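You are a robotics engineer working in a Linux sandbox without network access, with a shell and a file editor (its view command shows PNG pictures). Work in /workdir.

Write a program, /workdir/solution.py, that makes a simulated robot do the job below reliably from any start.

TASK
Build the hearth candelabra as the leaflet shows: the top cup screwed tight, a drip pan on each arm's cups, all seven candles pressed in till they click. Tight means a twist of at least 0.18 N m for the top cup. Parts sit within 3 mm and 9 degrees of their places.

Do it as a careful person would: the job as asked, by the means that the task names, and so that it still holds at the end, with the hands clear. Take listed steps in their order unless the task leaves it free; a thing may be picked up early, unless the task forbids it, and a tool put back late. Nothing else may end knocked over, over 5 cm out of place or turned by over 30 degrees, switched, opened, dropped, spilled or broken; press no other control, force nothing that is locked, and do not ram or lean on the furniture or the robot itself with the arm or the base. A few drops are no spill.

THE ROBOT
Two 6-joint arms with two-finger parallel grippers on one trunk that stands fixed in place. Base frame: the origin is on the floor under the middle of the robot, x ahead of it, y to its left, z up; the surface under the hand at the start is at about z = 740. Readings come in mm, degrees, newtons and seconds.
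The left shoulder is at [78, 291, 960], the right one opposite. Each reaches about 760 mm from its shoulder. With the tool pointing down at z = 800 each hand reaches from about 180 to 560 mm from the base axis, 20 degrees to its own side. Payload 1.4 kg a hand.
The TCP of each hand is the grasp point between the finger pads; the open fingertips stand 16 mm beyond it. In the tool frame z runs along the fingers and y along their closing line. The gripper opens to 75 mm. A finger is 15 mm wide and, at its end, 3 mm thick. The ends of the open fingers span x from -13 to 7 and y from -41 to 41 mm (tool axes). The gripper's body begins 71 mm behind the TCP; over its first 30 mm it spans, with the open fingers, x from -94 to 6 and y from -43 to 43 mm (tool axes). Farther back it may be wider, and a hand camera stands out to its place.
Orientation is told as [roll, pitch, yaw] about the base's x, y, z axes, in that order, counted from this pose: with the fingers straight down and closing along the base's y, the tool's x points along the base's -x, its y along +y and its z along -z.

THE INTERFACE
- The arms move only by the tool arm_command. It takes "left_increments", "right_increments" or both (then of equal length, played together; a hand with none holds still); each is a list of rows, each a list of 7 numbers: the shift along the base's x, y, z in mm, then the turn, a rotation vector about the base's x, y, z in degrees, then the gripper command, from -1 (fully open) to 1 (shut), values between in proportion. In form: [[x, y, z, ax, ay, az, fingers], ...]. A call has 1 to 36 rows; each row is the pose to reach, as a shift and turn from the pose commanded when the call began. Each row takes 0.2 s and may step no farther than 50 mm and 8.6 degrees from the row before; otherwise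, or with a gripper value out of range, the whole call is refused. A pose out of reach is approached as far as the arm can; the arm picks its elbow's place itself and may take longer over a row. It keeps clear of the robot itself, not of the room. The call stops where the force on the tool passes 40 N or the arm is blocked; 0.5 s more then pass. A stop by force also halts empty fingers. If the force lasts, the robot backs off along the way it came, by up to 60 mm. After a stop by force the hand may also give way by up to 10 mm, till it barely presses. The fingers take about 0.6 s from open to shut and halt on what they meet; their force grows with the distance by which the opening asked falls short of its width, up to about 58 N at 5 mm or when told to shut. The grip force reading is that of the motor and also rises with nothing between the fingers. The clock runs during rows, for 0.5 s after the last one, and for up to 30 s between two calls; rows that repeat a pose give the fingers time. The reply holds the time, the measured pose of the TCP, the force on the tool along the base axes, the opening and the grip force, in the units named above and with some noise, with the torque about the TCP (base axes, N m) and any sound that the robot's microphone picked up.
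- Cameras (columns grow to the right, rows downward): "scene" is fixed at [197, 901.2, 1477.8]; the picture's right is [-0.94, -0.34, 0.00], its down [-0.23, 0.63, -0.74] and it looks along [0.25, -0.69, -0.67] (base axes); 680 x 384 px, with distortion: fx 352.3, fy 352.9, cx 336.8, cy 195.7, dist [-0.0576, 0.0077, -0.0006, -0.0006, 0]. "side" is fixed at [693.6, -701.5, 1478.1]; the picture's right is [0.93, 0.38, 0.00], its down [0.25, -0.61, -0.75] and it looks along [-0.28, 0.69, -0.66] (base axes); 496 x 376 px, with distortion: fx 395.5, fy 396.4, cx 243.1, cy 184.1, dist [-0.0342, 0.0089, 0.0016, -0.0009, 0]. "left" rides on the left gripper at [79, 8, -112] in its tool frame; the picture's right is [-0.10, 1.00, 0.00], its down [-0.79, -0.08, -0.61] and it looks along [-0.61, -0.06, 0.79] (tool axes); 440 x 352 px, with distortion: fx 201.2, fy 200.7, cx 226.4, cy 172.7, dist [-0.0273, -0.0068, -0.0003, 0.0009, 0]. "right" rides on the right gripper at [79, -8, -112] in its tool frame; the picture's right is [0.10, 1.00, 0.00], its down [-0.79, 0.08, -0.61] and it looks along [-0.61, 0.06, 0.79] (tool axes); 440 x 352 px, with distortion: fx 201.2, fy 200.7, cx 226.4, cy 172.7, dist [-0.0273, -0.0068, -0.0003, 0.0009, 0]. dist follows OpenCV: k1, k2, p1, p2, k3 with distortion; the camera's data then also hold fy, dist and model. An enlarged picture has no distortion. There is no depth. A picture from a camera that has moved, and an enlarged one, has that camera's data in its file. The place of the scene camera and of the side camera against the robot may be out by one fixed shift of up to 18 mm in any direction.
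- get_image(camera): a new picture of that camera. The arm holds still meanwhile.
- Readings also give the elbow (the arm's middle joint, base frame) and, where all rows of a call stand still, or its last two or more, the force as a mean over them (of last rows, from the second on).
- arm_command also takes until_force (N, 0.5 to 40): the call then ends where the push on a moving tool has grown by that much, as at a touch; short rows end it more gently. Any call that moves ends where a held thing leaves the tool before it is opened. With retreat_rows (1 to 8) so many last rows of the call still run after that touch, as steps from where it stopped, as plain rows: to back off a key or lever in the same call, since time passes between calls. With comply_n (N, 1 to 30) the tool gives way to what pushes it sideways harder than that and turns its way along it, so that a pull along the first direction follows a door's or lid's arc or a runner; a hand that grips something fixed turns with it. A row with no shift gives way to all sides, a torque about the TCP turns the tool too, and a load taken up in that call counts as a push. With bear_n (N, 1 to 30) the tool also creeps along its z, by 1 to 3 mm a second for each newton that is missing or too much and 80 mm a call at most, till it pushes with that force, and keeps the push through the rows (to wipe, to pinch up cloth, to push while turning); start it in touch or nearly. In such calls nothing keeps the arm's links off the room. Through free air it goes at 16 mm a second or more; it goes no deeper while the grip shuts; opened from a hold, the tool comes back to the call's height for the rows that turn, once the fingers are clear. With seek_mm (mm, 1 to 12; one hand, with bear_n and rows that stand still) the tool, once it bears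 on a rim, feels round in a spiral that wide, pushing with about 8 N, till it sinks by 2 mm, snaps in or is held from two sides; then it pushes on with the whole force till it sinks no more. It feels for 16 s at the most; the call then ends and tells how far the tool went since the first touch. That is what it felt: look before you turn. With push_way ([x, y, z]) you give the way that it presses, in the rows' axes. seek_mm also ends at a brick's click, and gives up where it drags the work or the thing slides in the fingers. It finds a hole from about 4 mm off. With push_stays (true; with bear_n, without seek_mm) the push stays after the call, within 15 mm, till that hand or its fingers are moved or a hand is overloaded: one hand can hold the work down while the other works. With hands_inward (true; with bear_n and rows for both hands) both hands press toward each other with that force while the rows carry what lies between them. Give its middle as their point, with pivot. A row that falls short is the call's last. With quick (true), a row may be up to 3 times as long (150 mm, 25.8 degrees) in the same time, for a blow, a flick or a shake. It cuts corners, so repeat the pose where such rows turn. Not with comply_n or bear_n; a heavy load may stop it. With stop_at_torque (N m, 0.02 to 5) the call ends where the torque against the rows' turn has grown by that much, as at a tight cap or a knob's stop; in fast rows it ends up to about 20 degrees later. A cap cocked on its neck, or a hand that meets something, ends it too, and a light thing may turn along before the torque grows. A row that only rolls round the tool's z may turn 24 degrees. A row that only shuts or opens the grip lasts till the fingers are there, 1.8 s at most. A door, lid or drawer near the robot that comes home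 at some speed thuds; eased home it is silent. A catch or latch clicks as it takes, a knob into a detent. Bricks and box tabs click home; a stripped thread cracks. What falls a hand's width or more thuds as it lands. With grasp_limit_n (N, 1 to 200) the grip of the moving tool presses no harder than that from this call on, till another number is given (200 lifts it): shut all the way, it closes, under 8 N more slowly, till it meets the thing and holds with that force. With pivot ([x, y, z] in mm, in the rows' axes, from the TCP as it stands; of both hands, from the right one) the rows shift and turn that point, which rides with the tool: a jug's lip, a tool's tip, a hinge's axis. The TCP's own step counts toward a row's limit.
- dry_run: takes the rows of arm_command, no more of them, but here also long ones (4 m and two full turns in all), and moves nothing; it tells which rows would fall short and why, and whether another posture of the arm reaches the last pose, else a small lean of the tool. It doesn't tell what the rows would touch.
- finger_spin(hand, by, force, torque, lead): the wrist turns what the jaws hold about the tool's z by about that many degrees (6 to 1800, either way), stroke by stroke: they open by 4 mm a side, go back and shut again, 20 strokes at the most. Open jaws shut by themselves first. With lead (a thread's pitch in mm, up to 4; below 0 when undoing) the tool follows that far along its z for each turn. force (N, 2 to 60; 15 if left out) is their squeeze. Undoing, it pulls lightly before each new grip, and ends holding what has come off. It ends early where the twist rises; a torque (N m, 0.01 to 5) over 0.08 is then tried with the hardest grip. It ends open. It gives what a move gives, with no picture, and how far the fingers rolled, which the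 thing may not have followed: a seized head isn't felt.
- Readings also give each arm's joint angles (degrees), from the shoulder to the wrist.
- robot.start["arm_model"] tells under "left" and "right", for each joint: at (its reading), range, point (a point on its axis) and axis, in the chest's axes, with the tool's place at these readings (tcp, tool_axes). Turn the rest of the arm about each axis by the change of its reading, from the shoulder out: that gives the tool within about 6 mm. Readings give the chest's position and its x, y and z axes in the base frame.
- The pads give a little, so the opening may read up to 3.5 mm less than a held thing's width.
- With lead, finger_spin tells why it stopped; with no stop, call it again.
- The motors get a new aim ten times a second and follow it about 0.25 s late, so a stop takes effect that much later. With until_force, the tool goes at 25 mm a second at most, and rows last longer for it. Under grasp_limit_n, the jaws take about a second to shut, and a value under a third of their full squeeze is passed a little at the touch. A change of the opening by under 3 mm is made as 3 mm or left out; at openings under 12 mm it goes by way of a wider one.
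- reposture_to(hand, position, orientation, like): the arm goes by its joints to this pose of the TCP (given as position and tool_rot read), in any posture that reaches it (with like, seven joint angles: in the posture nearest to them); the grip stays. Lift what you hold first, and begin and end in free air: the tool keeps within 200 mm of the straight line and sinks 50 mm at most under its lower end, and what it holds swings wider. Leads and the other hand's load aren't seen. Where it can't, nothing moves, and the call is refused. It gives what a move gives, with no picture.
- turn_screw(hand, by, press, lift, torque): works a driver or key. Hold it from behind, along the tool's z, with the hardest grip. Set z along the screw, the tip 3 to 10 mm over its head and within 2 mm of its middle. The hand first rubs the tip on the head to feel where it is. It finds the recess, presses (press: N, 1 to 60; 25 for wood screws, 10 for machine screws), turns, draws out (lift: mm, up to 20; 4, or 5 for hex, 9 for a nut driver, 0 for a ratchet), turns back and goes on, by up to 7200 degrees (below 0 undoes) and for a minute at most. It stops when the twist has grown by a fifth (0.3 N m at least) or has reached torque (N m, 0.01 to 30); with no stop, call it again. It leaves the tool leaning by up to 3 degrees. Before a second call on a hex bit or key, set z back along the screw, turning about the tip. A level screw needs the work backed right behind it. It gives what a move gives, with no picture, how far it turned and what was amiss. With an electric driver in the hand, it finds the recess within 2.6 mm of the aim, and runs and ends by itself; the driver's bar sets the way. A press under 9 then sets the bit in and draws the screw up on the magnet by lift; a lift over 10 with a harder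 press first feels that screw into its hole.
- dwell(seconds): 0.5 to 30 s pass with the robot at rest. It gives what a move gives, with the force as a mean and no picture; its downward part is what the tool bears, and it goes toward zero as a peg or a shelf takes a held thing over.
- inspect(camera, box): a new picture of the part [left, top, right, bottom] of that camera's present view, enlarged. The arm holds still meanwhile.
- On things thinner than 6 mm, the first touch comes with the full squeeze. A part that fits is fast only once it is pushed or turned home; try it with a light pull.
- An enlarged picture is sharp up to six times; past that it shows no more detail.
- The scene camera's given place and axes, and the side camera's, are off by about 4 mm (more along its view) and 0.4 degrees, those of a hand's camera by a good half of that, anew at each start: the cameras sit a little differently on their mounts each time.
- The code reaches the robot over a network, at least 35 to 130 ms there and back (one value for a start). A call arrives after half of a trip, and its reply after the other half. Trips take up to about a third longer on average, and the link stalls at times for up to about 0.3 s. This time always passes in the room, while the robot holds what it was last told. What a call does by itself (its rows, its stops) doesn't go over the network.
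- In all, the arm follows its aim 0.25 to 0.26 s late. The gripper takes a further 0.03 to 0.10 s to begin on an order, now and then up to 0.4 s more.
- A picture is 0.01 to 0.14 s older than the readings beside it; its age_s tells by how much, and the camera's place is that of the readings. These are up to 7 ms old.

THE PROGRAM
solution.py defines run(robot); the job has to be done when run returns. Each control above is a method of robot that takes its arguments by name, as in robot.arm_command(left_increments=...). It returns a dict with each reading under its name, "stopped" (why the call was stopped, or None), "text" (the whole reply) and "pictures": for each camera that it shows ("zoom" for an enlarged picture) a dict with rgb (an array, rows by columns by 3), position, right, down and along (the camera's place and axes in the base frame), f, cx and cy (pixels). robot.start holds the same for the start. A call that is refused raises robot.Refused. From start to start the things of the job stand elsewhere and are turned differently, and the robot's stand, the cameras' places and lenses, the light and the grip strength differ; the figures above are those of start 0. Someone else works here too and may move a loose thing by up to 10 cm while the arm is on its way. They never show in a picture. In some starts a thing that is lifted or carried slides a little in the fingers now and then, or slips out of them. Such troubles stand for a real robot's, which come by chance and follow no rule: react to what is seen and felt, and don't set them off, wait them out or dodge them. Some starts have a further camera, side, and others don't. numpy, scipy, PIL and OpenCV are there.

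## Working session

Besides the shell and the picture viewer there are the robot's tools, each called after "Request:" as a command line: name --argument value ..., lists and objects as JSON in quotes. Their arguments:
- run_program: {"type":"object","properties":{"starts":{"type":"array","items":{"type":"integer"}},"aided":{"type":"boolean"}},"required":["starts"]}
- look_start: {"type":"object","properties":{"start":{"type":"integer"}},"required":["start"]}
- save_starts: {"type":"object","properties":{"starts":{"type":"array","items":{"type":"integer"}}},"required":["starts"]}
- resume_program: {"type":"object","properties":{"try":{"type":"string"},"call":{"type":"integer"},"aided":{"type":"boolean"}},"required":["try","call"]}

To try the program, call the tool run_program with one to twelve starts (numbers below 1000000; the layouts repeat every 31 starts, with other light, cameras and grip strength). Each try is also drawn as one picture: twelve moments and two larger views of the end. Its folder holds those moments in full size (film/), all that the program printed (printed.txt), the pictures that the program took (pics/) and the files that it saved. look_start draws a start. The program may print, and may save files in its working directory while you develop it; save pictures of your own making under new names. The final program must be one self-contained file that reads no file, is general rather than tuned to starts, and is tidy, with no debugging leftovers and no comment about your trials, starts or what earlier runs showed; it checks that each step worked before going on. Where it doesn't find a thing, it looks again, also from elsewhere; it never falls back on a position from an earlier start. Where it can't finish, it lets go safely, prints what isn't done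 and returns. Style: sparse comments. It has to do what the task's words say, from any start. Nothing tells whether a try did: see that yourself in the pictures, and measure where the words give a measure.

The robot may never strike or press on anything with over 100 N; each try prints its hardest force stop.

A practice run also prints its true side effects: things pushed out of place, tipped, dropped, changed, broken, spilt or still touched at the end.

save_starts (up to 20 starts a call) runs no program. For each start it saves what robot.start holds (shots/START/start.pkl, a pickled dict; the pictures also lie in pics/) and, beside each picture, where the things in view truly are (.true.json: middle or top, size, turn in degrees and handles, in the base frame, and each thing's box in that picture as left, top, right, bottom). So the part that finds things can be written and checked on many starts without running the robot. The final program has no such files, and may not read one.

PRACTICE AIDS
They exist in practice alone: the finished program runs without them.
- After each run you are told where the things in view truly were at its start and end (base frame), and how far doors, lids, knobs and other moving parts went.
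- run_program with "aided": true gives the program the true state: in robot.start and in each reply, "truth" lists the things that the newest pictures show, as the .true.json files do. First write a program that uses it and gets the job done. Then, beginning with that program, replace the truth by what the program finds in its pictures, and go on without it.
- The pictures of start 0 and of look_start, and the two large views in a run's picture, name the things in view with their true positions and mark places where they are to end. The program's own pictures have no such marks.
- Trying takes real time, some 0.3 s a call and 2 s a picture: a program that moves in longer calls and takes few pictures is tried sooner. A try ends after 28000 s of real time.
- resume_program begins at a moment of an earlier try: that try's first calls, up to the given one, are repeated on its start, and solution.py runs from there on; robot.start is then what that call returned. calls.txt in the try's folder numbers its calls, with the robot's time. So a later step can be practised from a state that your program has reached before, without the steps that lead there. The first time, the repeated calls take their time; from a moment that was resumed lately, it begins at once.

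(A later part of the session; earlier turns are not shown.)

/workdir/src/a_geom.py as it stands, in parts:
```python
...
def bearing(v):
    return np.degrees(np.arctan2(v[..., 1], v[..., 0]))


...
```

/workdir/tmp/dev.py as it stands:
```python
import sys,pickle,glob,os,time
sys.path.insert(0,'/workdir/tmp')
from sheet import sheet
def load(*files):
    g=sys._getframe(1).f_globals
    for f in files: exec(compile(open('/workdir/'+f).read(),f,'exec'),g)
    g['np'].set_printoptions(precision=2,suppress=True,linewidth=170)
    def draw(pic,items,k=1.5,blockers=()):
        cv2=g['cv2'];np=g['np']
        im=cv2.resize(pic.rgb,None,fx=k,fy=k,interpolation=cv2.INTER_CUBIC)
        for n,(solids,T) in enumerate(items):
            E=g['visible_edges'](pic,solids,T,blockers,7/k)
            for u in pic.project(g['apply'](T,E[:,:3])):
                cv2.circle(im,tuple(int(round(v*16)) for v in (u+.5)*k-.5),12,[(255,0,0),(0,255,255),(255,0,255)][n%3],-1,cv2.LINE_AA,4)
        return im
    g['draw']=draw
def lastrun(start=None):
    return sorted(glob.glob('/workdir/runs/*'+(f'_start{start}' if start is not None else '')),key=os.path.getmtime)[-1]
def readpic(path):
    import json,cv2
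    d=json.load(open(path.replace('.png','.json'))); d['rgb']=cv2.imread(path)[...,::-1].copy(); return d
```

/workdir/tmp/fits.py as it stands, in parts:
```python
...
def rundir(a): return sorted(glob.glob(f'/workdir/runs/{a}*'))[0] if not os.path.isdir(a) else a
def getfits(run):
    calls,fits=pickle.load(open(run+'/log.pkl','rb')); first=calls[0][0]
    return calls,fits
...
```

```bash
cd /workdir && grep -nE "MOVE|FIT|TROUBLE|seated" runs/027_start90/notes.txt | cut -c1-170 | head -30; awk '/FIT medium arm/{f=1} f{print; n++} n>48{exit}' runs/027_start90/notes.txt | cut -c1-170
```

```text
148:[73 77s] MOVE top cup [433.86 115.1  755.7 ] to [378.09 469.65 755.7 ] left -4.46 4.00
170:[97 132s] MOVE drip pan [288.3   95.23 745.01] to [ 340. -120.  740.] left -0.30 0.00
189:[118 180s] MOVE drip pan [353.75 189.49 745.  ] to [260. -60. 740.] left -0.23 0.00
208:[138 225s] MOVE sleeve [281.72 182.42 754.  ] to [ 380. -240.  740.] right -0.35 0.03
231:[166 300s] MOVE foot [485.33 252.03 826.33] to [335.   160.   739.33] left -0.54 0.11
254:[190 360s] FIT sleeve 1 [360.9  327.63 754.  ] left -1.61 0.44
282:[213 415s]   seated sleeve 1 [-0.01  0.06  0.04] 1.00
284:[213 415s] FIT long arm [599.01 483.87 759.99] left -3.70 2.50
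328:[253 504s]   seated long arm [-0.05  0.02 -0.06] 1.00
330:[253 504s] FIT sleeve 2 [291.79 338.01 753.99] left -0.89 0.25
341:[264 530s] TROUBLE the sleeve slipped out of the fingers
349:[267 531s] FIT sleeve 2 [310.68 344.19 754.  ] left -0.89 0.25
357:[274 544s] TROUBLE the sleeve slipped out of the fingers
369:[283 553s] FIT sleeve 2 [314.69 342.   754.  ] left -0.89 0.25
396:[305 598s]   seated sleeve 2 [0.15 0.14 0.11] 1.00
398:[305 598s] FIT medium arm [475.36 677.99 760.  ] left -2.38 1.51
497:[391 763s]   seated medium arm [ 0.14 -0.03 -0.17] 1.00
499:[391 763s] FIT sleeve 3 [ 383.33 -238.75  754.  ] right -1.31 0.69
533:[419 821s]   seated sleeve 3 [0.   0.04 0.03] 1.00
535:[419 821s] FIT short arm [336.37 560.07 760.  ] left -0.47 0.19
568:[449 886s]   seated short arm [0.02 0.06 0.03] 1.00
570:[449 886s] MOVE top cup [358.73 458.03 755.59] to [360. 460. 740.] left -3.11 1.78
590:[469 934s] FIT top cup [359.61 462.37 760.51] left -0.27 0.00
646:[514 1014s]   seated top cup [0.02 0.15 7.46] 1.00
722:[615 1226s]   seated top cup [-0.04 -0.   -0.02] 1.00
724:[615 1226s] FIT drip pan on the long arm [259.89 -58.02 745.01] left -1.19 0.11
755:[646 1278s] TROUBLE the drip pan on the long arm doesn't go on
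766:[657 1298s] FIT drip pan on the long arm [380.55 418.38 744.99] left -1.17 0.11
796:[687 1340s] TROUBLE the drip pan on the long arm doesn't go on
807:[698 1360s] FIT drip pan on the long arm [ 342.84 -120.8   745.01] left -1.19 0.11
[305 598s] FIT medium arm [475.36 677.99 760.  ] left -2.38 1.51
[307 607s]     resync l
[307 607s]     travel l [506. 678. 804.] err [ 3.5  0.8  7.7  0.4 -0.6  0.1] F [0. 1. 1.]
[308 607s]   fit medium arm sup 0.71 n 596 d [-1.6  3.   6.   0.8 -0.9  0.2] sd [3.1 2.9 2.  0.4 0.3 1.6]
[309 608s]     slide l [502. 678. 796.] err [ -1.8  -3.5 -10.1  -0.7   0.7  -0.1] F [-0. -1. -0.]
[311 616s]     settle l [502. 678. 796.] err [-0.8 -1.5 -5.  -0.2  0.3 -0.1] F [2. 2. 0.]
[312 619s]     slide l [502. 678. 759.] err [ 2.3  2.9  9.2  0.4 -0.4 -0. ] F [ 0. -0.  1.]
[313 624s]     settle l [502. 678. 759.] err [-1.2 -0.8  0.5 -0.2  0.2  0. ] F [ 2.  1. -1.]
[314 625s]     fingers l 0 w 11.50
[315 628s]     slide l [501. 677. 800.] err [ 2.1  0.9 -4.7  0.1 -0.2 -0. ] F [-0. -0. -4.]
[316 628s]   fit medium arm sup 0.68 n 417 d [ 2.3  0.4  2.5  0.  -0.1 -0.9] sd [2.3 0.7 2.  1.5 3.  1.5]
[318 636s]     resync l
[318 636s]     travel l [347. 138. 945.] err [ 3.4 -0.4  5.6 -0.8 -0.9  0.1] F [ 0.  1. -4.]
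[319 636s]   fit medium arm sup 0.73 n 411 d [-0.1  0.2  0.1  0.1  0.1 -0. ] sd [0.5 0.8 0.7 0.9 0.8 0.6]
[320 636s]   fit foot sup 0.93 n 88 d [ 1.2 -2.4  1.  -0.7  0.5 -0.1] sd [2.1 1.7 1.3 0.3 0.4 1. ]
[320 636s]   aim [ 2.3   0.75 12.04 -0.17 -0.97  0.12] [0.61 0.89 0.82 0.35 0.41 1.03]
[321 641s]     settle l [348. 138. 937.] err [ 1.5 -2.6  2.9 -0.9 -0.4 -0.2] F [ 0.  0. -4.]
[322 641s]   fit medium arm sup 0.72 n 409 d [ 0.  -0.2 -0.  -0.  -0.2 -0. ] sd [0.5 0.8 0.7 0.9 0.8 0.6]
[323 641s]   fit foot sup 0.71 n 86 d [-1.6 -1.3  1.5  0.4 -0.6 -0.2] sd [1.5 1.2 1.1 0.3 0.3 1. ]
[323 641s]   aim [ 3.34 -1.34  1.96 -0.84 -0.41  0.06] [0.56 0.88 0.8  0.34 0.4  1.03]
[324 646s]     settle l [347. 137. 937.] err [ 1.7  0.3  2.3 -0.4 -0.3  0. ] F [-0.  1. -4.]
[325 646s]   fit medium arm sup 0.70 n 411 d [ 0.  -0.3 -0.1  0.  -0.3  0. ] sd [0.5 0.8 0.7 0.9 0.8 0.6]
[326 646s]   fit foot sup 0.74 n 87 d [-0.3 -0.5 -0.1  0.3 -0.6 -0.1] sd [1.2 1.1 0.9 0.3 0.3 1. ]
[326 646s]   aim [ 2.36  0.5   1.96 -0.42 -0.34  0.14] [0.55 0.87 0.77 0.34 0.4  1.03]
[328 655s]     settle l [347. 137. 937.] err [-1.1  0.  -0.5 -0.   0.2  0. ] F [-0. -0. -4.]
[329 655s]   fit medium arm sup 0.70 n 411 d [-0.   0.2  0.1 -0.   0.2  0.1] sd [0.5 0.8 0.7 0.9 0.8 0.6]
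[330 655s]   fit foot sup 0.62 n 143 d [ 0.7 -0.3 -0.2 -0.3  0.1 -0.2] sd [1.3 1.2 1.  0.3 0.3 1. ]
[330 655s]   aim [-1.71  0.03 -0.55  0.1   0.34  0.15] [0.5  0.78 0.69 0.32 0.38 0.84]
[332 664s]     settle l [347. 137. 937.] err [ 1.6 -0.6  2.  -0.1 -0.2 -0.2] F [ 0.  1. -2.]
[333 664s]   fit medium arm sup 0.73 n 410 d [-0.1  0.1 -0.   0.1 -0.  -0.1] sd [0.5 0.8 0.7 0.9 0.8 0.6]
[334 664s]   fit foot sup 0.75 n 89 d [-0.6 -1.3  0.5  0.2 -0.6 -0.2] sd [1.7 1.3 1.1 0.3 0.3 0.8]
[334 664s]   aim [ 2.35  0.66  1.43  0.03 -0.05  0.03] [0.51 0.83 0.75 0.32 0.38 0.85]
[335 668s]     settle l [346. 137. 937.] err [ 0.8 -0.1  0.1 -0.1 -0.3 -0. ] F [-0. -1. -4.]
[336 668s]   fit medium arm sup 0.73 n 410 d [-0.   0.2  0.1 -0.   0.2  0. ] sd [0.5 0.8 0.7 0.9 0.8 0.6]
[337 668s]   fit foot sup 0.74 n 88 d [-0.8 -1.1  0.1  0.3 -0.7 -0.3] sd [1.4 1.  1.  0.2 0.3 0.8]
[337 668s]   aim [ 1.83  1.01 -0.21 -0.1  -0.16  0.25] [0.51 0.82 0.74 0.32 0.39 0.85]
[339 677s]     settle l [346. 136. 937.] err [-1.5  0.2 -0.6  0.1  0.2 -0.1] F [ 0. -1. -3.]
[340 677s]   fit medium arm sup 0.73 n 410 d [ 0.  -0.  -0.  -0.1  0.1  0. ] sd [0.5 0.8 0.7 0.9 0.8 0.6]
[341 677s]   fit foot sup 0.57 n 109 d [-0.6 -0.3  1.7  0.6 -0.7  0.1] sd [1.4 1.1 1.  0.2 0.3 0.8]
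[342 677s]   fit foot sup 0.62 n 81 d [-1.  -0.1  1.3  0.1 -0.7 -5.1] sd [12.1 12.   1.   0.2  0.3 10. ]
[342 677s]   aim [-1.02  1.24 -1.11 -0.01  0.39  0.09] [0.5  0.8  0.71 0.32 0.38 0.82]
[343 681s]     slide l [346. 136. 921.] err [ 0.8 -1.3  1.4 -0.   0.1 -0.2] F [-1. -1. -2.]
[343 681s]   stage 164.00 165.39
[344 684s]     slide l [346. 136. 900.] err [ 1.9 -1.3 13.9 -0.3 -0.6  0.1] F [-3.  2.  7.]
[345 688s]     settle l [346. 136. 900.] err [ 2.3 -1.  14.6 -0.7 -1.1  0.4] F [-4.  1.  5.]
[345 688s]   stage 143.00 157.00
[346 691s]     slide l [346. 136. 945.] err [ 0.3 -0.  -4.8 -0.  -0.2 -0.1] F [-0.  0. -4.]
[348 694s]     resync l
[348 694s]     travel l [346. 136. 945.] err [ 1.4 -1.  -1.5 -0.2 -0.3 -0.1] F [ 1.  0. -3.]
```

```bash
cd /workdir && sed -n 446,498p runs/027_start90/notes.txt | grep -vE "resync|fit medium.*sd \[0.5" | cut -c1-150; export OMP_NUM_THREADS=1; cd tmp; python fits.py 027_start90 320 342 391 390
```

```text
[348 694s]     travel l [346. 136. 945.] err [ 1.4 -1.  -1.5 -0.2 -0.3 -0.1] F [ 1.  0. -3.]
[350 694s]   fit medium arm sup 0.48 n 288 d [ -1.4   2.5   1.9 -12.8  -5.8   0.4] sd [4.2 6.8 7.  8.9 6.2 4. ]
[351 694s]   fit foot sup 0.34 n 68 d [ 0.4 -0.9  0.4 -0.2 -0.3 -0.1] sd [2.  1.4 1.3 0.3 0.4 1.1]
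[352 694s]   fit foot sup 0.54 n 45 d [-0.7 -3.9  0.9  0.1 -0.4  0.7] sd [12.2 12.1  1.3  0.3  0.4 10.1]
[352 694s]   aim [ 2.18  3.48  7.5   1.45  1.27 -0.03] [ 1.44  2.2   1.19  0.41  0.48 10.06]
[353 699s]     settle l [344. 132. 936.] err [ 0.5 -1.7  0.5 -0.4 -0.3 -0.3] F [ 1.  1. -3.]
[355 699s]   fit foot sup 0.76 n 65 d [ -0.   -6.4   0.5  -0.5   0.6 -30.2] sd [ 2.3  2.5  1.3  0.3  0.4 10.1]
[355 699s]   aim [ 0.89  2.07  0.09  0.52 -1.15 29.74] [1.15 1.83 1.13 0.4  0.4  1.2 ]
[356 704s]     settle l [332. 126. 936.] err [-3.1 -1.9 -2.1 -0.3  0.7 -0.1] F [-1.  0. -4.]
[357 704s]   fit medium arm sup 0.68 n 415 d [-0.1 -0.1 -0.1  0.  -0.1  0. ] sd [0.3 0.8 0.7 1.  0.6 0.6]
[358 704s]   fit foot sup 0.46 n 46 d [-7.2  1.1  0.5 -0.3  0.5 -0.1] sd [2.5 2.5 1.2 0.3 0.4 1.2]
[359 704s]   fit foot sup 0.61 n 33 d [-6.9  2.   0.5 -0.  -0.3 -0.1] sd [12.3 12.3  1.2  0.3  0.4 10.1]
[359 704s]   aim [ 3.89 -2.91 -2.37 -0.28  0.58 -0.06] [ 0.74  2.72  1.14  0.42  0.5  10.08]
[361 713s]     settle l [325. 127. 936.] err [-0.7  0.3  0.5 -0.   0.2  0. ] F [-0. -0. -3.]
[362 713s]   fit medium arm sup 0.64 n 418 d [-0.1  0.1  0.  -0.  -0.4 -0.1] sd [0.3 0.8 0.7 1.  0.6 0.6]
[363 713s]   fit foot sup 0.31 n 75 d [-1.1  0.6 -0.3  0.  -0.  -0. ] sd [ 1.6  2.8  1.2  0.3  0.4 10.1]
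[364 713s]   fit foot sup 0.41 n 35 d [ -5.3  -3.5  -0.2  -0.    0.1 -30.6] sd [12.1 12.3  1.2  0.3  0.4 14.2]
[365 717s]     slide l [324. 127. 987.] err [ 1.6 -1.3  0.5 -0.  -0.3 -0.3] F [ 0. -0. -4.]
[366 717s]   fit foot sup 0.00 n 0 d [0. 0. 0. 0. 0. 0.] sd [ 2.4  3.   1.2  0.3  0.4 10.1]
[367 717s]   fit foot sup 0.00 n 0 d [-0.4 39.6 21.1  0.3  0.5 26.8] sd [40.1 40.1  1.2  0.3  0.4 18.1]
[369 722s]     travel l [351. 139. 957.] err [ 0.4  0.4  1.8 -0.3 -0.5 -0.1] F [-1.  1. -4.]
[370 722s]   fit foot sup 0.65 n 316 d [  6.4   8.3   0.    0.1   0.6 -29.8] sd [ 2.4  3.6  1.   0.3  0.4 10.1]
[372 728s]     travel l [341. 184. 944.] err [ 3.4  2.9  0.9  0.6 -0.6 -0. ] F [ 0.  0. -4.]
[374 728s]   fit foot sup 0.76 n 120 d [ 3.7  1.4  0.1  0.6 -0.1 -0.6] sd [2.1 2.  1.1 0.4 0.4 1.5]
[374 728s]   aim [ 0.13  2.12  4.7   2.72 -1.97  0.41] [0.61 0.9  0.8  0.39 0.47 0.96]
[375 733s]     settle l [344. 185. 938.] err [ 2.2  0.8  1.4  0.6 -0.5 -0. ] F [ 0. -0. -3.]
[377 733s]   fit foot sup 0.80 n 145 d [ 2.8  1.1 -0.7  0.1 -0.1 -0.2] sd [1.5 1.5 0.9 0.3 0.3 0.9]
[377 733s]   aim [ 1.09  1.53  0.28  1.24 -1.13  0.28] [0.55 0.83 0.75 0.4  0.43 0.75]
[378 738s]     settle l [344. 184. 938.] err [ 1.6  1.8  0.1  0.5 -0.1 -0.1] F [-0. -1. -3.]
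[380 738s]   fit foot sup 0.84 n 143 d [ 0.5  0.8 -1.1  0.2  0.1  0.2] sd [1.3 1.3 0.9 0.3 0.3 0.7]
[380 738s]   aim [ 1.47  1.88  0.11  0.37 -0.31 -0.13] [0.54 0.82 0.74 0.41 0.45 0.66]
[382 746s]     settle l [344. 184. 938.] err [-0.1  0.8 -0.3  0.2  0.   0. ] F [-0.  1. -3.]
[384 746s]   fit foot sup 0.87 n 118 d [ 1.1  0.7 -0.8  0.1 -0.   0.2] sd [1.4 1.3 0.9 0.3 0.3 0.6]
[384 746s]   aim [-0.64  0.82 -0.44  0.16 -0.03  0.04] [0.53 0.79 0.76 0.42 0.46 0.65]
[385 750s]     slide l [345. 184. 922.] err [ 1.5 -0.1  1.5 -0.  -0.2  0.1] F [ 1. -0. -3.]
[385 750s]   stage 164.00 165.50
[386 753s]     slide l [345. 184. 901.] err [ 1.1  0.1  1.6 -0.  -0.2  0.2] F [-2.  1. -3.]
[386 753s]   stage 143.00 144.61
[387 757s]     slide l [345. 184. 862.] err [ 1.  -0.8  2.1 -0.3 -0.6  0. ] F [-2.  1. -4.]
[387 757s]   stage 104.00 106.02
[389 759s]     fingers l 28.00 w 28.30
[390 763s]     slide l [346. 183. 946.] err [ 0.2  0.1 -0.5  0.1  0.1 -0. ] F [ 1.  0. -0.]
[391 763s]   fit medium arm sup 0.71 n 477 d [ 1.9 -0.3 -1.   0.3  0.4  0.3] sd [1.9 1.6 1.2 1.2 1.3 2.1]
[391 763s]   seated medium arm [ 0.14 -0.03 -0.17] 1.00
[391 763s] SNAP 391 
```

View /workdir/tmp/a.png

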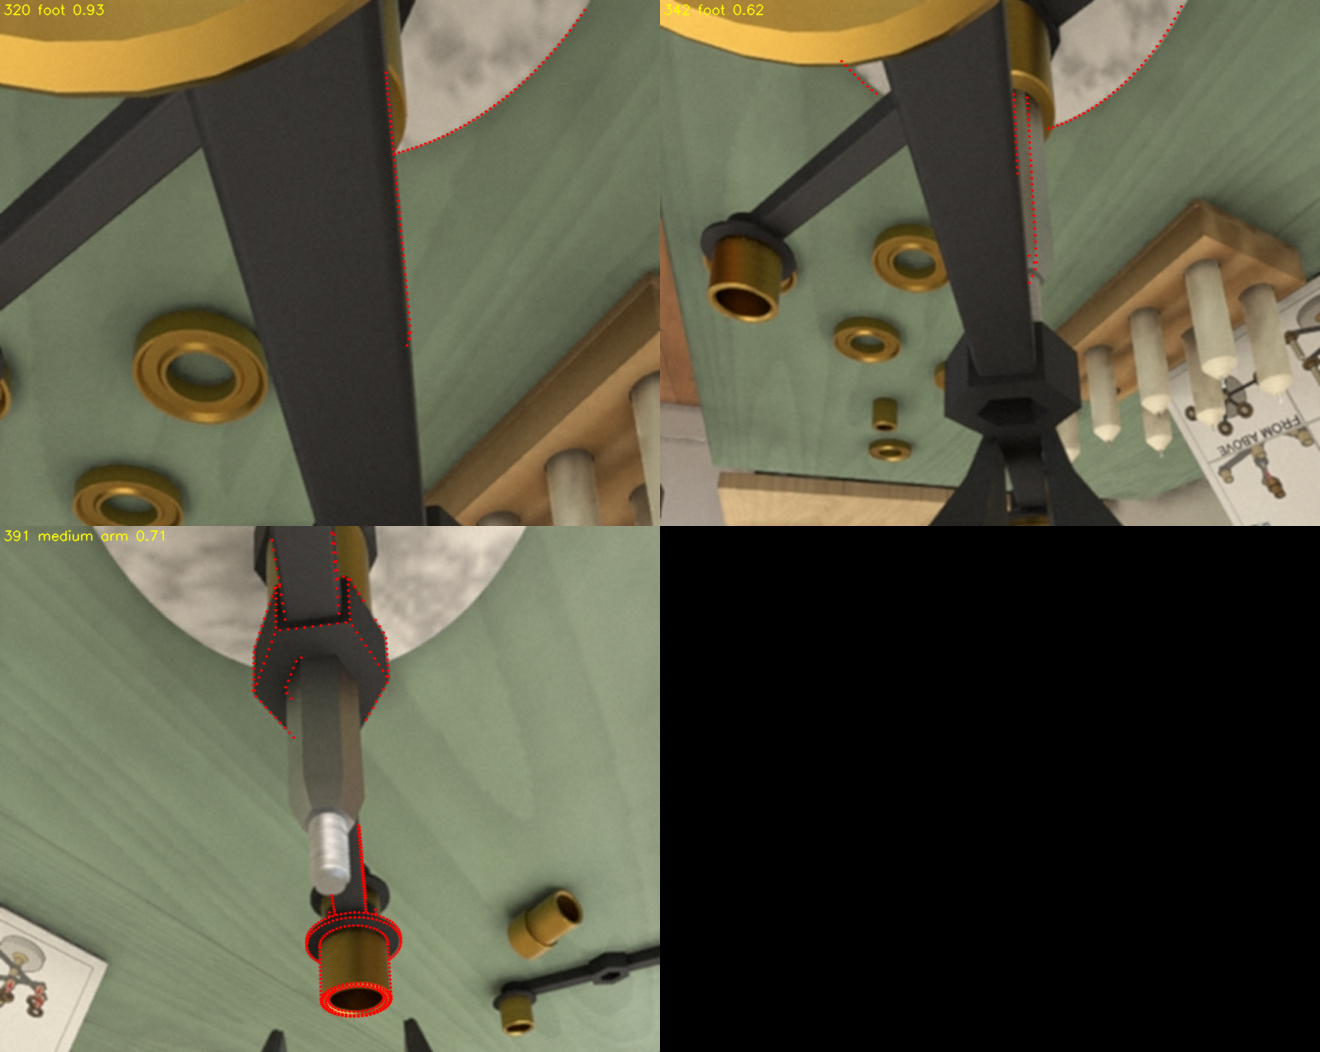

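```bash
cd /workdir && grep -nE "MOVE|FIT|TROUBLE|seated" runs/027_start72/notes.txt | cut -c1-150 | head -18; awk '/FIT medium arm/{f=1} f{print; n++} n>125{exit}' runs/027_start72/notes.txt | grep -vE "resync|fit medium.*sd \[0.[3-9]|settle l .*93[5-9]\.\]" | cut -c1-140
```

```text
249:[126 168s] MOVE drip pan [374.62  -9.46 745.01] to [ 400. -340.  740.] right -0.29 0.00
260:[138 205s] TROUBLE the drip pan slipped out of the fingers
276:[151 222s] MOVE top cup [261.89 176.89 755.7 ] to [314.5 554.5 755.7] left -4.42 4.00
296:[172 276s] MOVE sleeve [337.65  98.6  754.  ] to [ 400. -320.  740.] right -0.27 0.00
318:[197 338s] MOVE drip pan [372.36  -6.88 745.  ] to [ 400. -420.  740.] right -0.28 0.00
339:[219 392s] MOVE foot [479.39  49.54 826.32] to [320.   100.   739.33] left -0.69 0.25
362:[243 455s] FIT sleeve 1 [ 402.35 -320.24  753.99] right -1.65 0.44
392:[270 525s]   seated sleeve 1 [-0.01 -0.02  0.05] 1.00
394:[270 525s] FIT long arm [372.34 376.29 760.  ] left -0.40 0.07
427:[298 588s]   seated long arm [0.01 0.04 0.07] 1.00
429:[298 588s] FIT sleeve 2 [286.11 -27.47 754.  ] left -0.93 0.25
457:[321 640s]   seated sleeve 2 [0.19 0.06 0.06] 1.00
459:[321 640s] FIT medium arm [415.27 292.45 760.  ] left -0.27 0.07
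533:[378 772s] TROUBLE the medium arm doesn't go on
536:[380 775s] TROUBLE there is no place for the medium arm
539:[382 777s] TROUBLE there is no place for the medium arm
542:[384 779s] TROUBLE there is no place for the medium arm
545:[386 781s] TROUBLE there is no place for the medium arm
[321 640s] FIT medium arm [415.27 292.45 760.  ] left -0.27 0.07
[323 649s]     travel l [442. 293. 804.] err [ 0.3  1.6  2.3  0.5 -0.2 -0.9] F [ 0. -0. -0.]
[324 649s]   fit medium arm sup 0.78 n 406 d [1.3 1.6 0.5 0.  0.2 0.3] sd [2.9 2.6 1.2 0.3 0.4 1.6]
[325 651s]     slide l [443. 295. 796.] err [ 0.2  0.3  1.8  0.  -0.3 -0.5] F [-1. -0. -1.]
[326 654s]     slide l [443. 295. 759.] err [ 1.   0.1  2.4  0.  -0.6 -0.4] F [-1. -0. -0.]
[328 662s]     settle l [443. 295. 759.] err [-0.3  0.2 -0.7  0.   0.1 -0. ] F [-0. -0.  0.]
[329 664s]     fingers l 0 w 11.70
[330 667s]     slide l [443. 295. 798.] err [ 1.6  0.3 -3.3 -0.1 -0.   0. ] F [ 3.  1. -4.]
[331 667s]   fit medium arm sup 0.82 n 257 d [-1.3  0.3  1.1 -0.6 -4.2 -0.3] sd [2.3 0.7 2.1 1.5 3.  1.5]
[333 674s]     travel l [332.  76. 943.] err [-0.7  0.3 -2.9  0.2  0.4  0.6] F [ 0. -1. -3.]
[335 674s]   fit foot sup 0.90 n 235 d [-1.6  1.7  0.8  0.2  0.2  0. ] sd [1.9 1.9 1.1 0.4 0.4 1. ]
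[335 674s]   aim [ 0.01 -1.03  5.14 -0.17  0.09  0.64] [0.43 0.53 1.03 0.58 0.62 1.02]
[338 679s]   fit foot sup 0.87 n 246 d [-0.7  0.2  0.4 -0.   0.2  0. ] sd [1.1 1.  0.8 0.3 0.3 1. ]
[338 679s]   aim [ 0.51 -0.94 -0.76 -0.2  -0.07  0.33] [0.36 0.46 0.93 0.57 0.59 1.02]
[339 683s]     slide l [332.  76. 919.] err [ 0.2 -0.5  1.3 -0.2 -0.2  0.3] F [ 0. -1. -3.]
[339 683s]   stage 164.00 165.17
[340 686s]     slide l [332.  77. 898.] err [-1.   0.4  5.2 -0.1 -0.2  0.1] F [ 0.  0. -2.]
[341 690s]     settle l [332.  77. 898.] err [-0.7  0.9  4.7  0.  -0.1  0.1] F [-1.  0. -3.]
[341 690s]   stage 143.00 147.73
[342 694s]     slide l [332.  77. 859.] err [-0.   0.  40.4 -1.1 -1.5  0.1] F [ 1. -2. 16.]
[343 698s]     settle l [332.  77. 859.] err [ 0.1  0.4 36.5 -1.2 -1.7  0.1] F [-0.  0. 12.]
[343 698s]   stage 104.00 139.57
[344 701s]     slide l [332.  76. 943.] err [ 1.6 -2.1 -2.9 -0.5 -0.3  0.1] F [-1.  0. -3.]
[346 704s]     travel l [332.  76. 943.] err [ 1.9 -2.3 -2.4 -0.5 -0.3  0.1] F [ 0. -0. -3.]
[348 704s]   fit foot sup 0.93 n 249 d [-2.   1.6  0.4  0.3 -0.6 -0.4] sd [1.8 1.7 1.1 0.4 0.4 1.3]
[348 704s]   aim [ 4.13 -3.44  5.22 -0.91 -0.22  0.21] [0.43 0.65 0.97 0.58 0.59 1.28]
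[349 709s]     settle l [331.  76. 934.] err [ 2.1 -1.6 -4.1 -0.2 -0.2 -0. ] F [ 1.  1. -4.]
[351 709s]   fit foot sup 0.90 n 241 d [-0.7  0.4  0.2  0.4 -0.6  0.1] sd [1.3 1.3 0.8 0.3 0.3 1.3]
[351 709s]   aim [ 3.02 -1.65 -4.37 -0.37  0.04 -0.07] [0.36 0.5  0.91 0.56 0.58 1.27]
[352 714s]     settle l [330.  76. 934.] err [-0.1 -0.7 -3.2 -0.2  0.  -0.1] F [-1. -0. -3.]
[354 714s]   fit foot sup 0.91 n 237 d [ 0.6  0.2  0.2 -0.2  0.6 -0. ] sd [0.9 0.9 0.8 0.2 0.2 1.3]
[354 714s]   aim [-0.78 -0.98 -3.34 -0.14 -0.11 -0.1 ] [0.33 0.44 0.9  0.57 0.57 1.26]
[355 718s]     slide l [331.  76. 918.] err [-0.3 -1.4  3.1 -0.4 -0.3 -0.1] F [ 0.  0. -3.]
[355 718s]   stage 164.00 166.88
[356 721s]     slide l [331.  77. 897.] err [-0.3  0.5  4.7  0.2 -0.6 -0.1] F [-0.  1. -2.]
[356 721s]   stage 143.00 147.68
[357 724s]     slide l [331.  77. 858.] err [ 1.   0.2 40.3 -0.8 -1.7  0. ] F [ 2. -3. 16.]
[358 729s]     settle l [331.  77. 858.] err [ 1.   0.7 39.6 -0.9 -2.1  0.2] F [-0. -1. 12.]
[358 729s]   stage 104.00 142.74
[359 732s]     slide l [330.  76. 942.] err [ 0.5 -2.4 -3.7 -0.5 -0.2  0. ] F [ 0. -0. -3.]
[361 735s]     travel l [330.  76. 942.] err [ 0.6 -2.4 -1.5 -0.4 -0.3  0. ] F [ 0. -1. -3.]
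[363 735s]   fit foot sup 0.92 n 239 d [-0.7  1.5  0.2  0.   0.4 -0. ] sd [1.8 1.7 1.1 0.4 0.4 1.5]
[363 735s]   aim [ 0.95 -3.91  6.38 -0.04 -0.29 -0.09] [0.49 0.62 0.97 0.56 0.58 1.48]
[364 740s]     settle l [331.  77. 934.] err [ 1.2 -2.2 -3.5 -0.3  0.   0.1] F [-1. -0. -3.]
[366 740s]   fit foot sup 0.92 n 242 d [ 0.2  0.6  0.5  0.   0.3 -0. ] sd [1.3 1.3 0.8 0.3 0.3 1.5]
[366 740s]   aim [ 0.67 -2.72 -3.72 -0.4  -0.05  0.13] [0.37 0.47 0.91 0.55 0.57 1.47]
[367 745s]     settle l [331.  77. 934.] err [ 0.2 -1.4 -1.4 -0.3 -0.2  0. ] F [ 0. -1. -2.]
[369 745s]   fit foot sup 0.93 n 247 d [-0.2  0.3  0.1  0.   0.2  0. ] sd [0.9 0.9 0.8 0.2 0.2 1.4]
[369 745s]   aim [ 0.35 -1.73 -1.48 -0.33 -0.29  0.  ] [0.34 0.44 0.9  0.54 0.56 1.46]
[371 754s]     settle l [331.  77. 934.] err [ 0.1  0.6 -0.4 -0.   0.1  0. ] F [-1.  0. -3.]
[373 754s]   fit foot sup 0.88 n 242 d [-0.1  0.9  0.3 -0.   0.2  0. ] sd [1.2 1.2 0.8 0.2 0.2 1.4]
[373 754s]   aim [ 0.06 -0.15 -0.46  0.    0.12 -0.  ] [0.33 0.44 0.91 0.56 0.57 1.46]
[374 758s]     slide l [331.  77. 918.] err [-0.4 -0.   1.6 -0.1  0.  -0. ] F [ 1. -1. -3.]
[374 758s]   stage 164.00 165.63
[375 761s]     slide l [331.  77. 897.] err [-0.5  0.7  4.1 -0.2 -0.4 -0. ] F [-3.  2. -4.]
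[375 761s]   stage 143.00 146.90
[376 765s]     slide l [331.  77. 858.] err [ 0.8 -0.1 39.4 -1.3 -1.7  0. ] F [-1.  0. 13.]
[377 769s]     settle l [331.  77. 858.] err [ 0.5 -0.1 36.4 -1.2 -1.7  0. ] F [-1.  0. 12.]
[377 769s]   stage 104.00 139.58
[378 772s]     slide l [331.  77. 942.] err [ 0.9 -1.1 -5.1 -0.4 -0.4 -0. ] F [-3.  2. -4.]
[378 772s] TROUBLE the medium arm doesn't go on
[379 775s]     slide l [332.  76. 977.] err [ 1.7 -1.5 -3.9 -0.3 -0.4  0.1] F [-0. -1. -2.]
[380 775s] TROUBLE there is no place for the medium arm
[381 777s]     slide l [ 334.   75. 1013.] err [  3.7  -3.7 -32.9  -0.8  -0.8  -0. ] F [-2.  2. -5.]
[382 777s] TROUBLE there is no place for the medium arm
[383 779s]     slide l [ 338.   71. 1020.] err [  1.5  -1.3 -37.2  -0.4  -0.5  -0. ] F [-1.  0. -4.]
[384 779s] TROUBLE there is no place for the medium arm
[385 781s]     slide l [ 339.   70. 1023.] err [  2.1  -2.2 -37.6  -0.5  -0.6  -0. ] F [-1.  2. -4.]
[386 781s] TROUBLE there is no place for the medium arm
[387 783s]     slide l [ 341.   67. 1026.] err [  2.3  -2.3 -36.9  -0.7  -0.6  -0.1] F [ 0. -0. -2.]
[388 783s] TROUBLE there is no place for the medium arm
[389 785s]     slide l [ 343.   65. 1029.] err [  1.6  -1.4 -37.8  -0.3  -0.4   0.1] F [-2.  2. -4.]
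[390 785s] TROUBLE there is no place for the medium arm
[391 787s]     slide l [ 345.   64. 1031.] err [  2.6  -2.2 -36.6  -0.6  -0.7  -0. ] F [-0.  2. -3.]
[392 787s] TROUBLE there is no place for the medium arm
[393 789s]     slide l [ 348.   61. 1034.] err [  3.4  -3.5 -35.6  -0.7  -0.8  -0.1] F [-1.  1. -4.]
[396 797s]     travel l [250. 520. 990.] err [ 3.7  3.2 -1.1  0.8 -0.6 -0.7] F [ 1. -0. -3.]
```

```bash
cd /workdir/tmp && export OMP_NUM_THREADS=1 && cat > tr.py <<'E'
from fits import *
run=rundir(sys.argv[1]); calls,fits=getfits(run); name=sys.argv[2]; a,b=int(sys.argv[3]),int(sys.argv[4])
F={f['n']:f for f in fits}
for n,nm,k,r in calls:
    if a<=n<=b and r.get('truth'):
        tr=r['truth'] if isinstance(r['truth'],list) else r['truth']['things']
        f=F.get(n)
        print(n,[(t['centre'],t['yaw'],t['tilt']) for t in tr if name in t['name']], (f['name'],f['T'][:3,3].round(1),round(float(bearing(f['T'][:3,0])),1),np.degrees(f['T'][:2,2]).round(1)) if f else '')
E
python tr.py 027_start72 "medium" 320 378; python fits.py 027_start72 331 334 335 372
```

```text
320 [([420.0, 289.0, 760.0], 2.0, 0)] 
321 [([420.0, 289.0, 760.0], 2.0, 0)] ('sleeve', array([318.1, 102.9, 818. ]), -120.8, array([ 0.3, -0.4]))
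322 [([420.0, 289.0, 760.0], 2.0, 0)] 
323 [([420.0, 289.0, 760.0], 2.0, 0)] 
324 [([420.0, 289.0, 760.0], 2.0, 0)] ('medium arm', array([416.5, 294. , 740.5]), 2.4, array([ 0.2, -0. ]))
325 [([420.0, 289.0, 760.0], 2.0, 0)] 
326 [([420.0, 289.0, 760.0], 2.0, 0)] 
327 [([420.0, 289.0, 760.0], 2.0, 0)] 
328 [([420.0, 289.0, 760.0], 2.0, 0)] 
329 [([420.0, 290.0, 760.0], 2.0, 0)] 
330 [([422.0, 290.0, 796.0], 2.0, 0)] 
331 [([422.0, 290.0, 796.0], 2.0, 0)] ('medium arm', array([418. , 293.8, 777.8]), 2.1, array([-4.2,  0.7]))
332 [([321.0, 95.0, 943.0], -60.0, 4)] 
333 [([321.0, 95.0, 943.0], -60.0, 4)] 
334 [([321.0, 95.0, 943.0], -60.0, 4)] ('medium arm', array([317.4, 100.9, 925.1]), -60.1, array([ 0.3, -0.1]))
335 [([321.0, 95.0, 943.0], -60.0, 4)] ('foot', array([316.7, 102.8, 740.3]), 59.2, array([ 0.2, -0.3]))
336 [([321.0, 95.0, 937.0], -60.0, 4)] 
337 [([321.0, 95.0, 937.0], -60.0, 4)] ('medium arm', array([318.5, 100. , 918.9]), -60.5, array([0.1, 0.1]))
338 [([321.0, 95.0, 937.0], -60.0, 4)] ('foot', array([317.5, 101.3, 739.9]), 59.2, array([ 0.2, -0.1]))
339 [([322.0, 95.0, 923.0], -60.0, 4)] 
340 [([321.0, 97.0, 907.0], -61.0, 5)] 
341 [([321.0, 97.0, 906.0], -61.0, 4)] 
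342 [([321.0, 97.0, 905.0], -61.0, 4)] 
343 [([321.0, 97.0, 900.0], -61.0, 3)] 
344 [([323.0, 93.0, 943.0], -61.0, 3)] 
345 [([324.0, 93.0, 943.0], -61.0, 3)] 
346 [([324.0, 93.0, 943.0], -61.0, 3)] 
347 [([324.0, 93.0, 943.0], -61.0, 3)] ('medium arm', array([320.5,  98.3, 925.1]), -60.8, array([-0.3,  0.5]))
348 [([324.0, 93.0, 943.0], -61.0, 3)] ('foot', array([317.3, 103.1, 739.8]), 58.8, array([-0.6, -0.3]))
349 [([322.0, 94.0, 934.0], -61.0, 4)] 
350 [([322.0, 94.0, 934.0], -61.0, 4)] ('medium arm', array([319.6,  99.3, 915.3]), -61.0, array([-0.3,  0. ]))
351 [([322.0, 94.0, 934.0], -61.0, 4)] ('foot', array([318.4, 102.2, 739.7]), 59.1, array([-0.8, -0.5]))
352 [([319.0, 95.0, 935.0], -61.0, 4)] 
353 [([319.0, 95.0, 935.0], -61.0, 4)] ('medium arm', array([316.8,  99.9, 916.3]), -61.1, array([-0.4, -0. ]))
354 [([319.0, 95.0, 935.0], -61.0, 4)] ('foot', array([317.9, 101.2, 739.7]), 59.0, array([ 0.2, -0. ]))
355 [([320.0, 95.0, 925.0], -61.0, 4)] 
356 [([321.0, 97.0, 906.0], -61.0, 4)] 
357 [([321.0, 97.0, 905.0], -61.0, 4)] 
358 [([320.0, 97.0, 904.0], -61.0, 4)] 
359 [([321.0, 93.0, 943.0], -61.0, 4)] 
360 [([321.0, 93.0, 945.0], -61.0, 4)] 
361 [([321.0, 93.0, 945.0], -61.0, 4)] 
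362 [([321.0, 93.0, 945.0], -61.0, 4)] ('medium arm', array([317.9,  98.2, 926.1]), -61.0, array([-0.2, -0.4]))
363 [([321.0, 93.0, 945.0], -61.0, 4)] ('foot', array([316.8, 102.8, 739.7]), 59.0, array([ 0.1, -0.2]))
364 [([321.0, 94.0, 934.0], -61.0, 4)] 
365 [([321.0, 94.0, 934.0], -61.0, 4)] ('medium arm', array([318.5,  98.9, 916.2]), -60.8, array([-0.1,  0.2]))
366 [([321.0, 94.0, 934.0], -61.0, 4)] ('foot', array([317.9, 102. , 740. ]), 59.1, array([ 0.1, -0.1]))
367 [([321.0, 95.0, 937.0], -61.0, 4)] 
368 [([321.0, 95.0, 937.0], -61.0, 4)] ('medium arm', array([318.1,  99.7, 918.2]), -60.9, array([-0.3,  0.1]))
369 [([321.0, 95.0, 937.0], -61.0, 4)] ('foot', array([317.6, 101.9, 739.6]), 59.1, array([ 0.1, -0.1]))
370 [([321.0, 96.0, 937.0], -61.0, 4)] 
371 [([321.0, 96.0, 938.0], -61.0, 4)] 
372 [([321.0, 96.0, 938.0], -61.0, 4)] ('medium arm', array([318. , 101.7, 919.2]), -60.9, array([ 0.2, -0.2]))
373 [([321.0, 96.0, 938.0], -61.0, 4)] ('foot', array([317.6, 102.3, 739.8]), 59.1, array([ 0.2, -0.1]))
374 [([321.0, 96.0, 924.0], -61.0, 4)] 
375 [([321.0, 97.0, 905.0], -61.0, 4)] 
376 [([321.0, 97.0, 903.0], -61.0, 3)] 
377 [([321.0, 97.0, 900.0], -61.0, 3)] 
378 [([322.0, 95.0, 941.0], -61.0, 3)] 
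```

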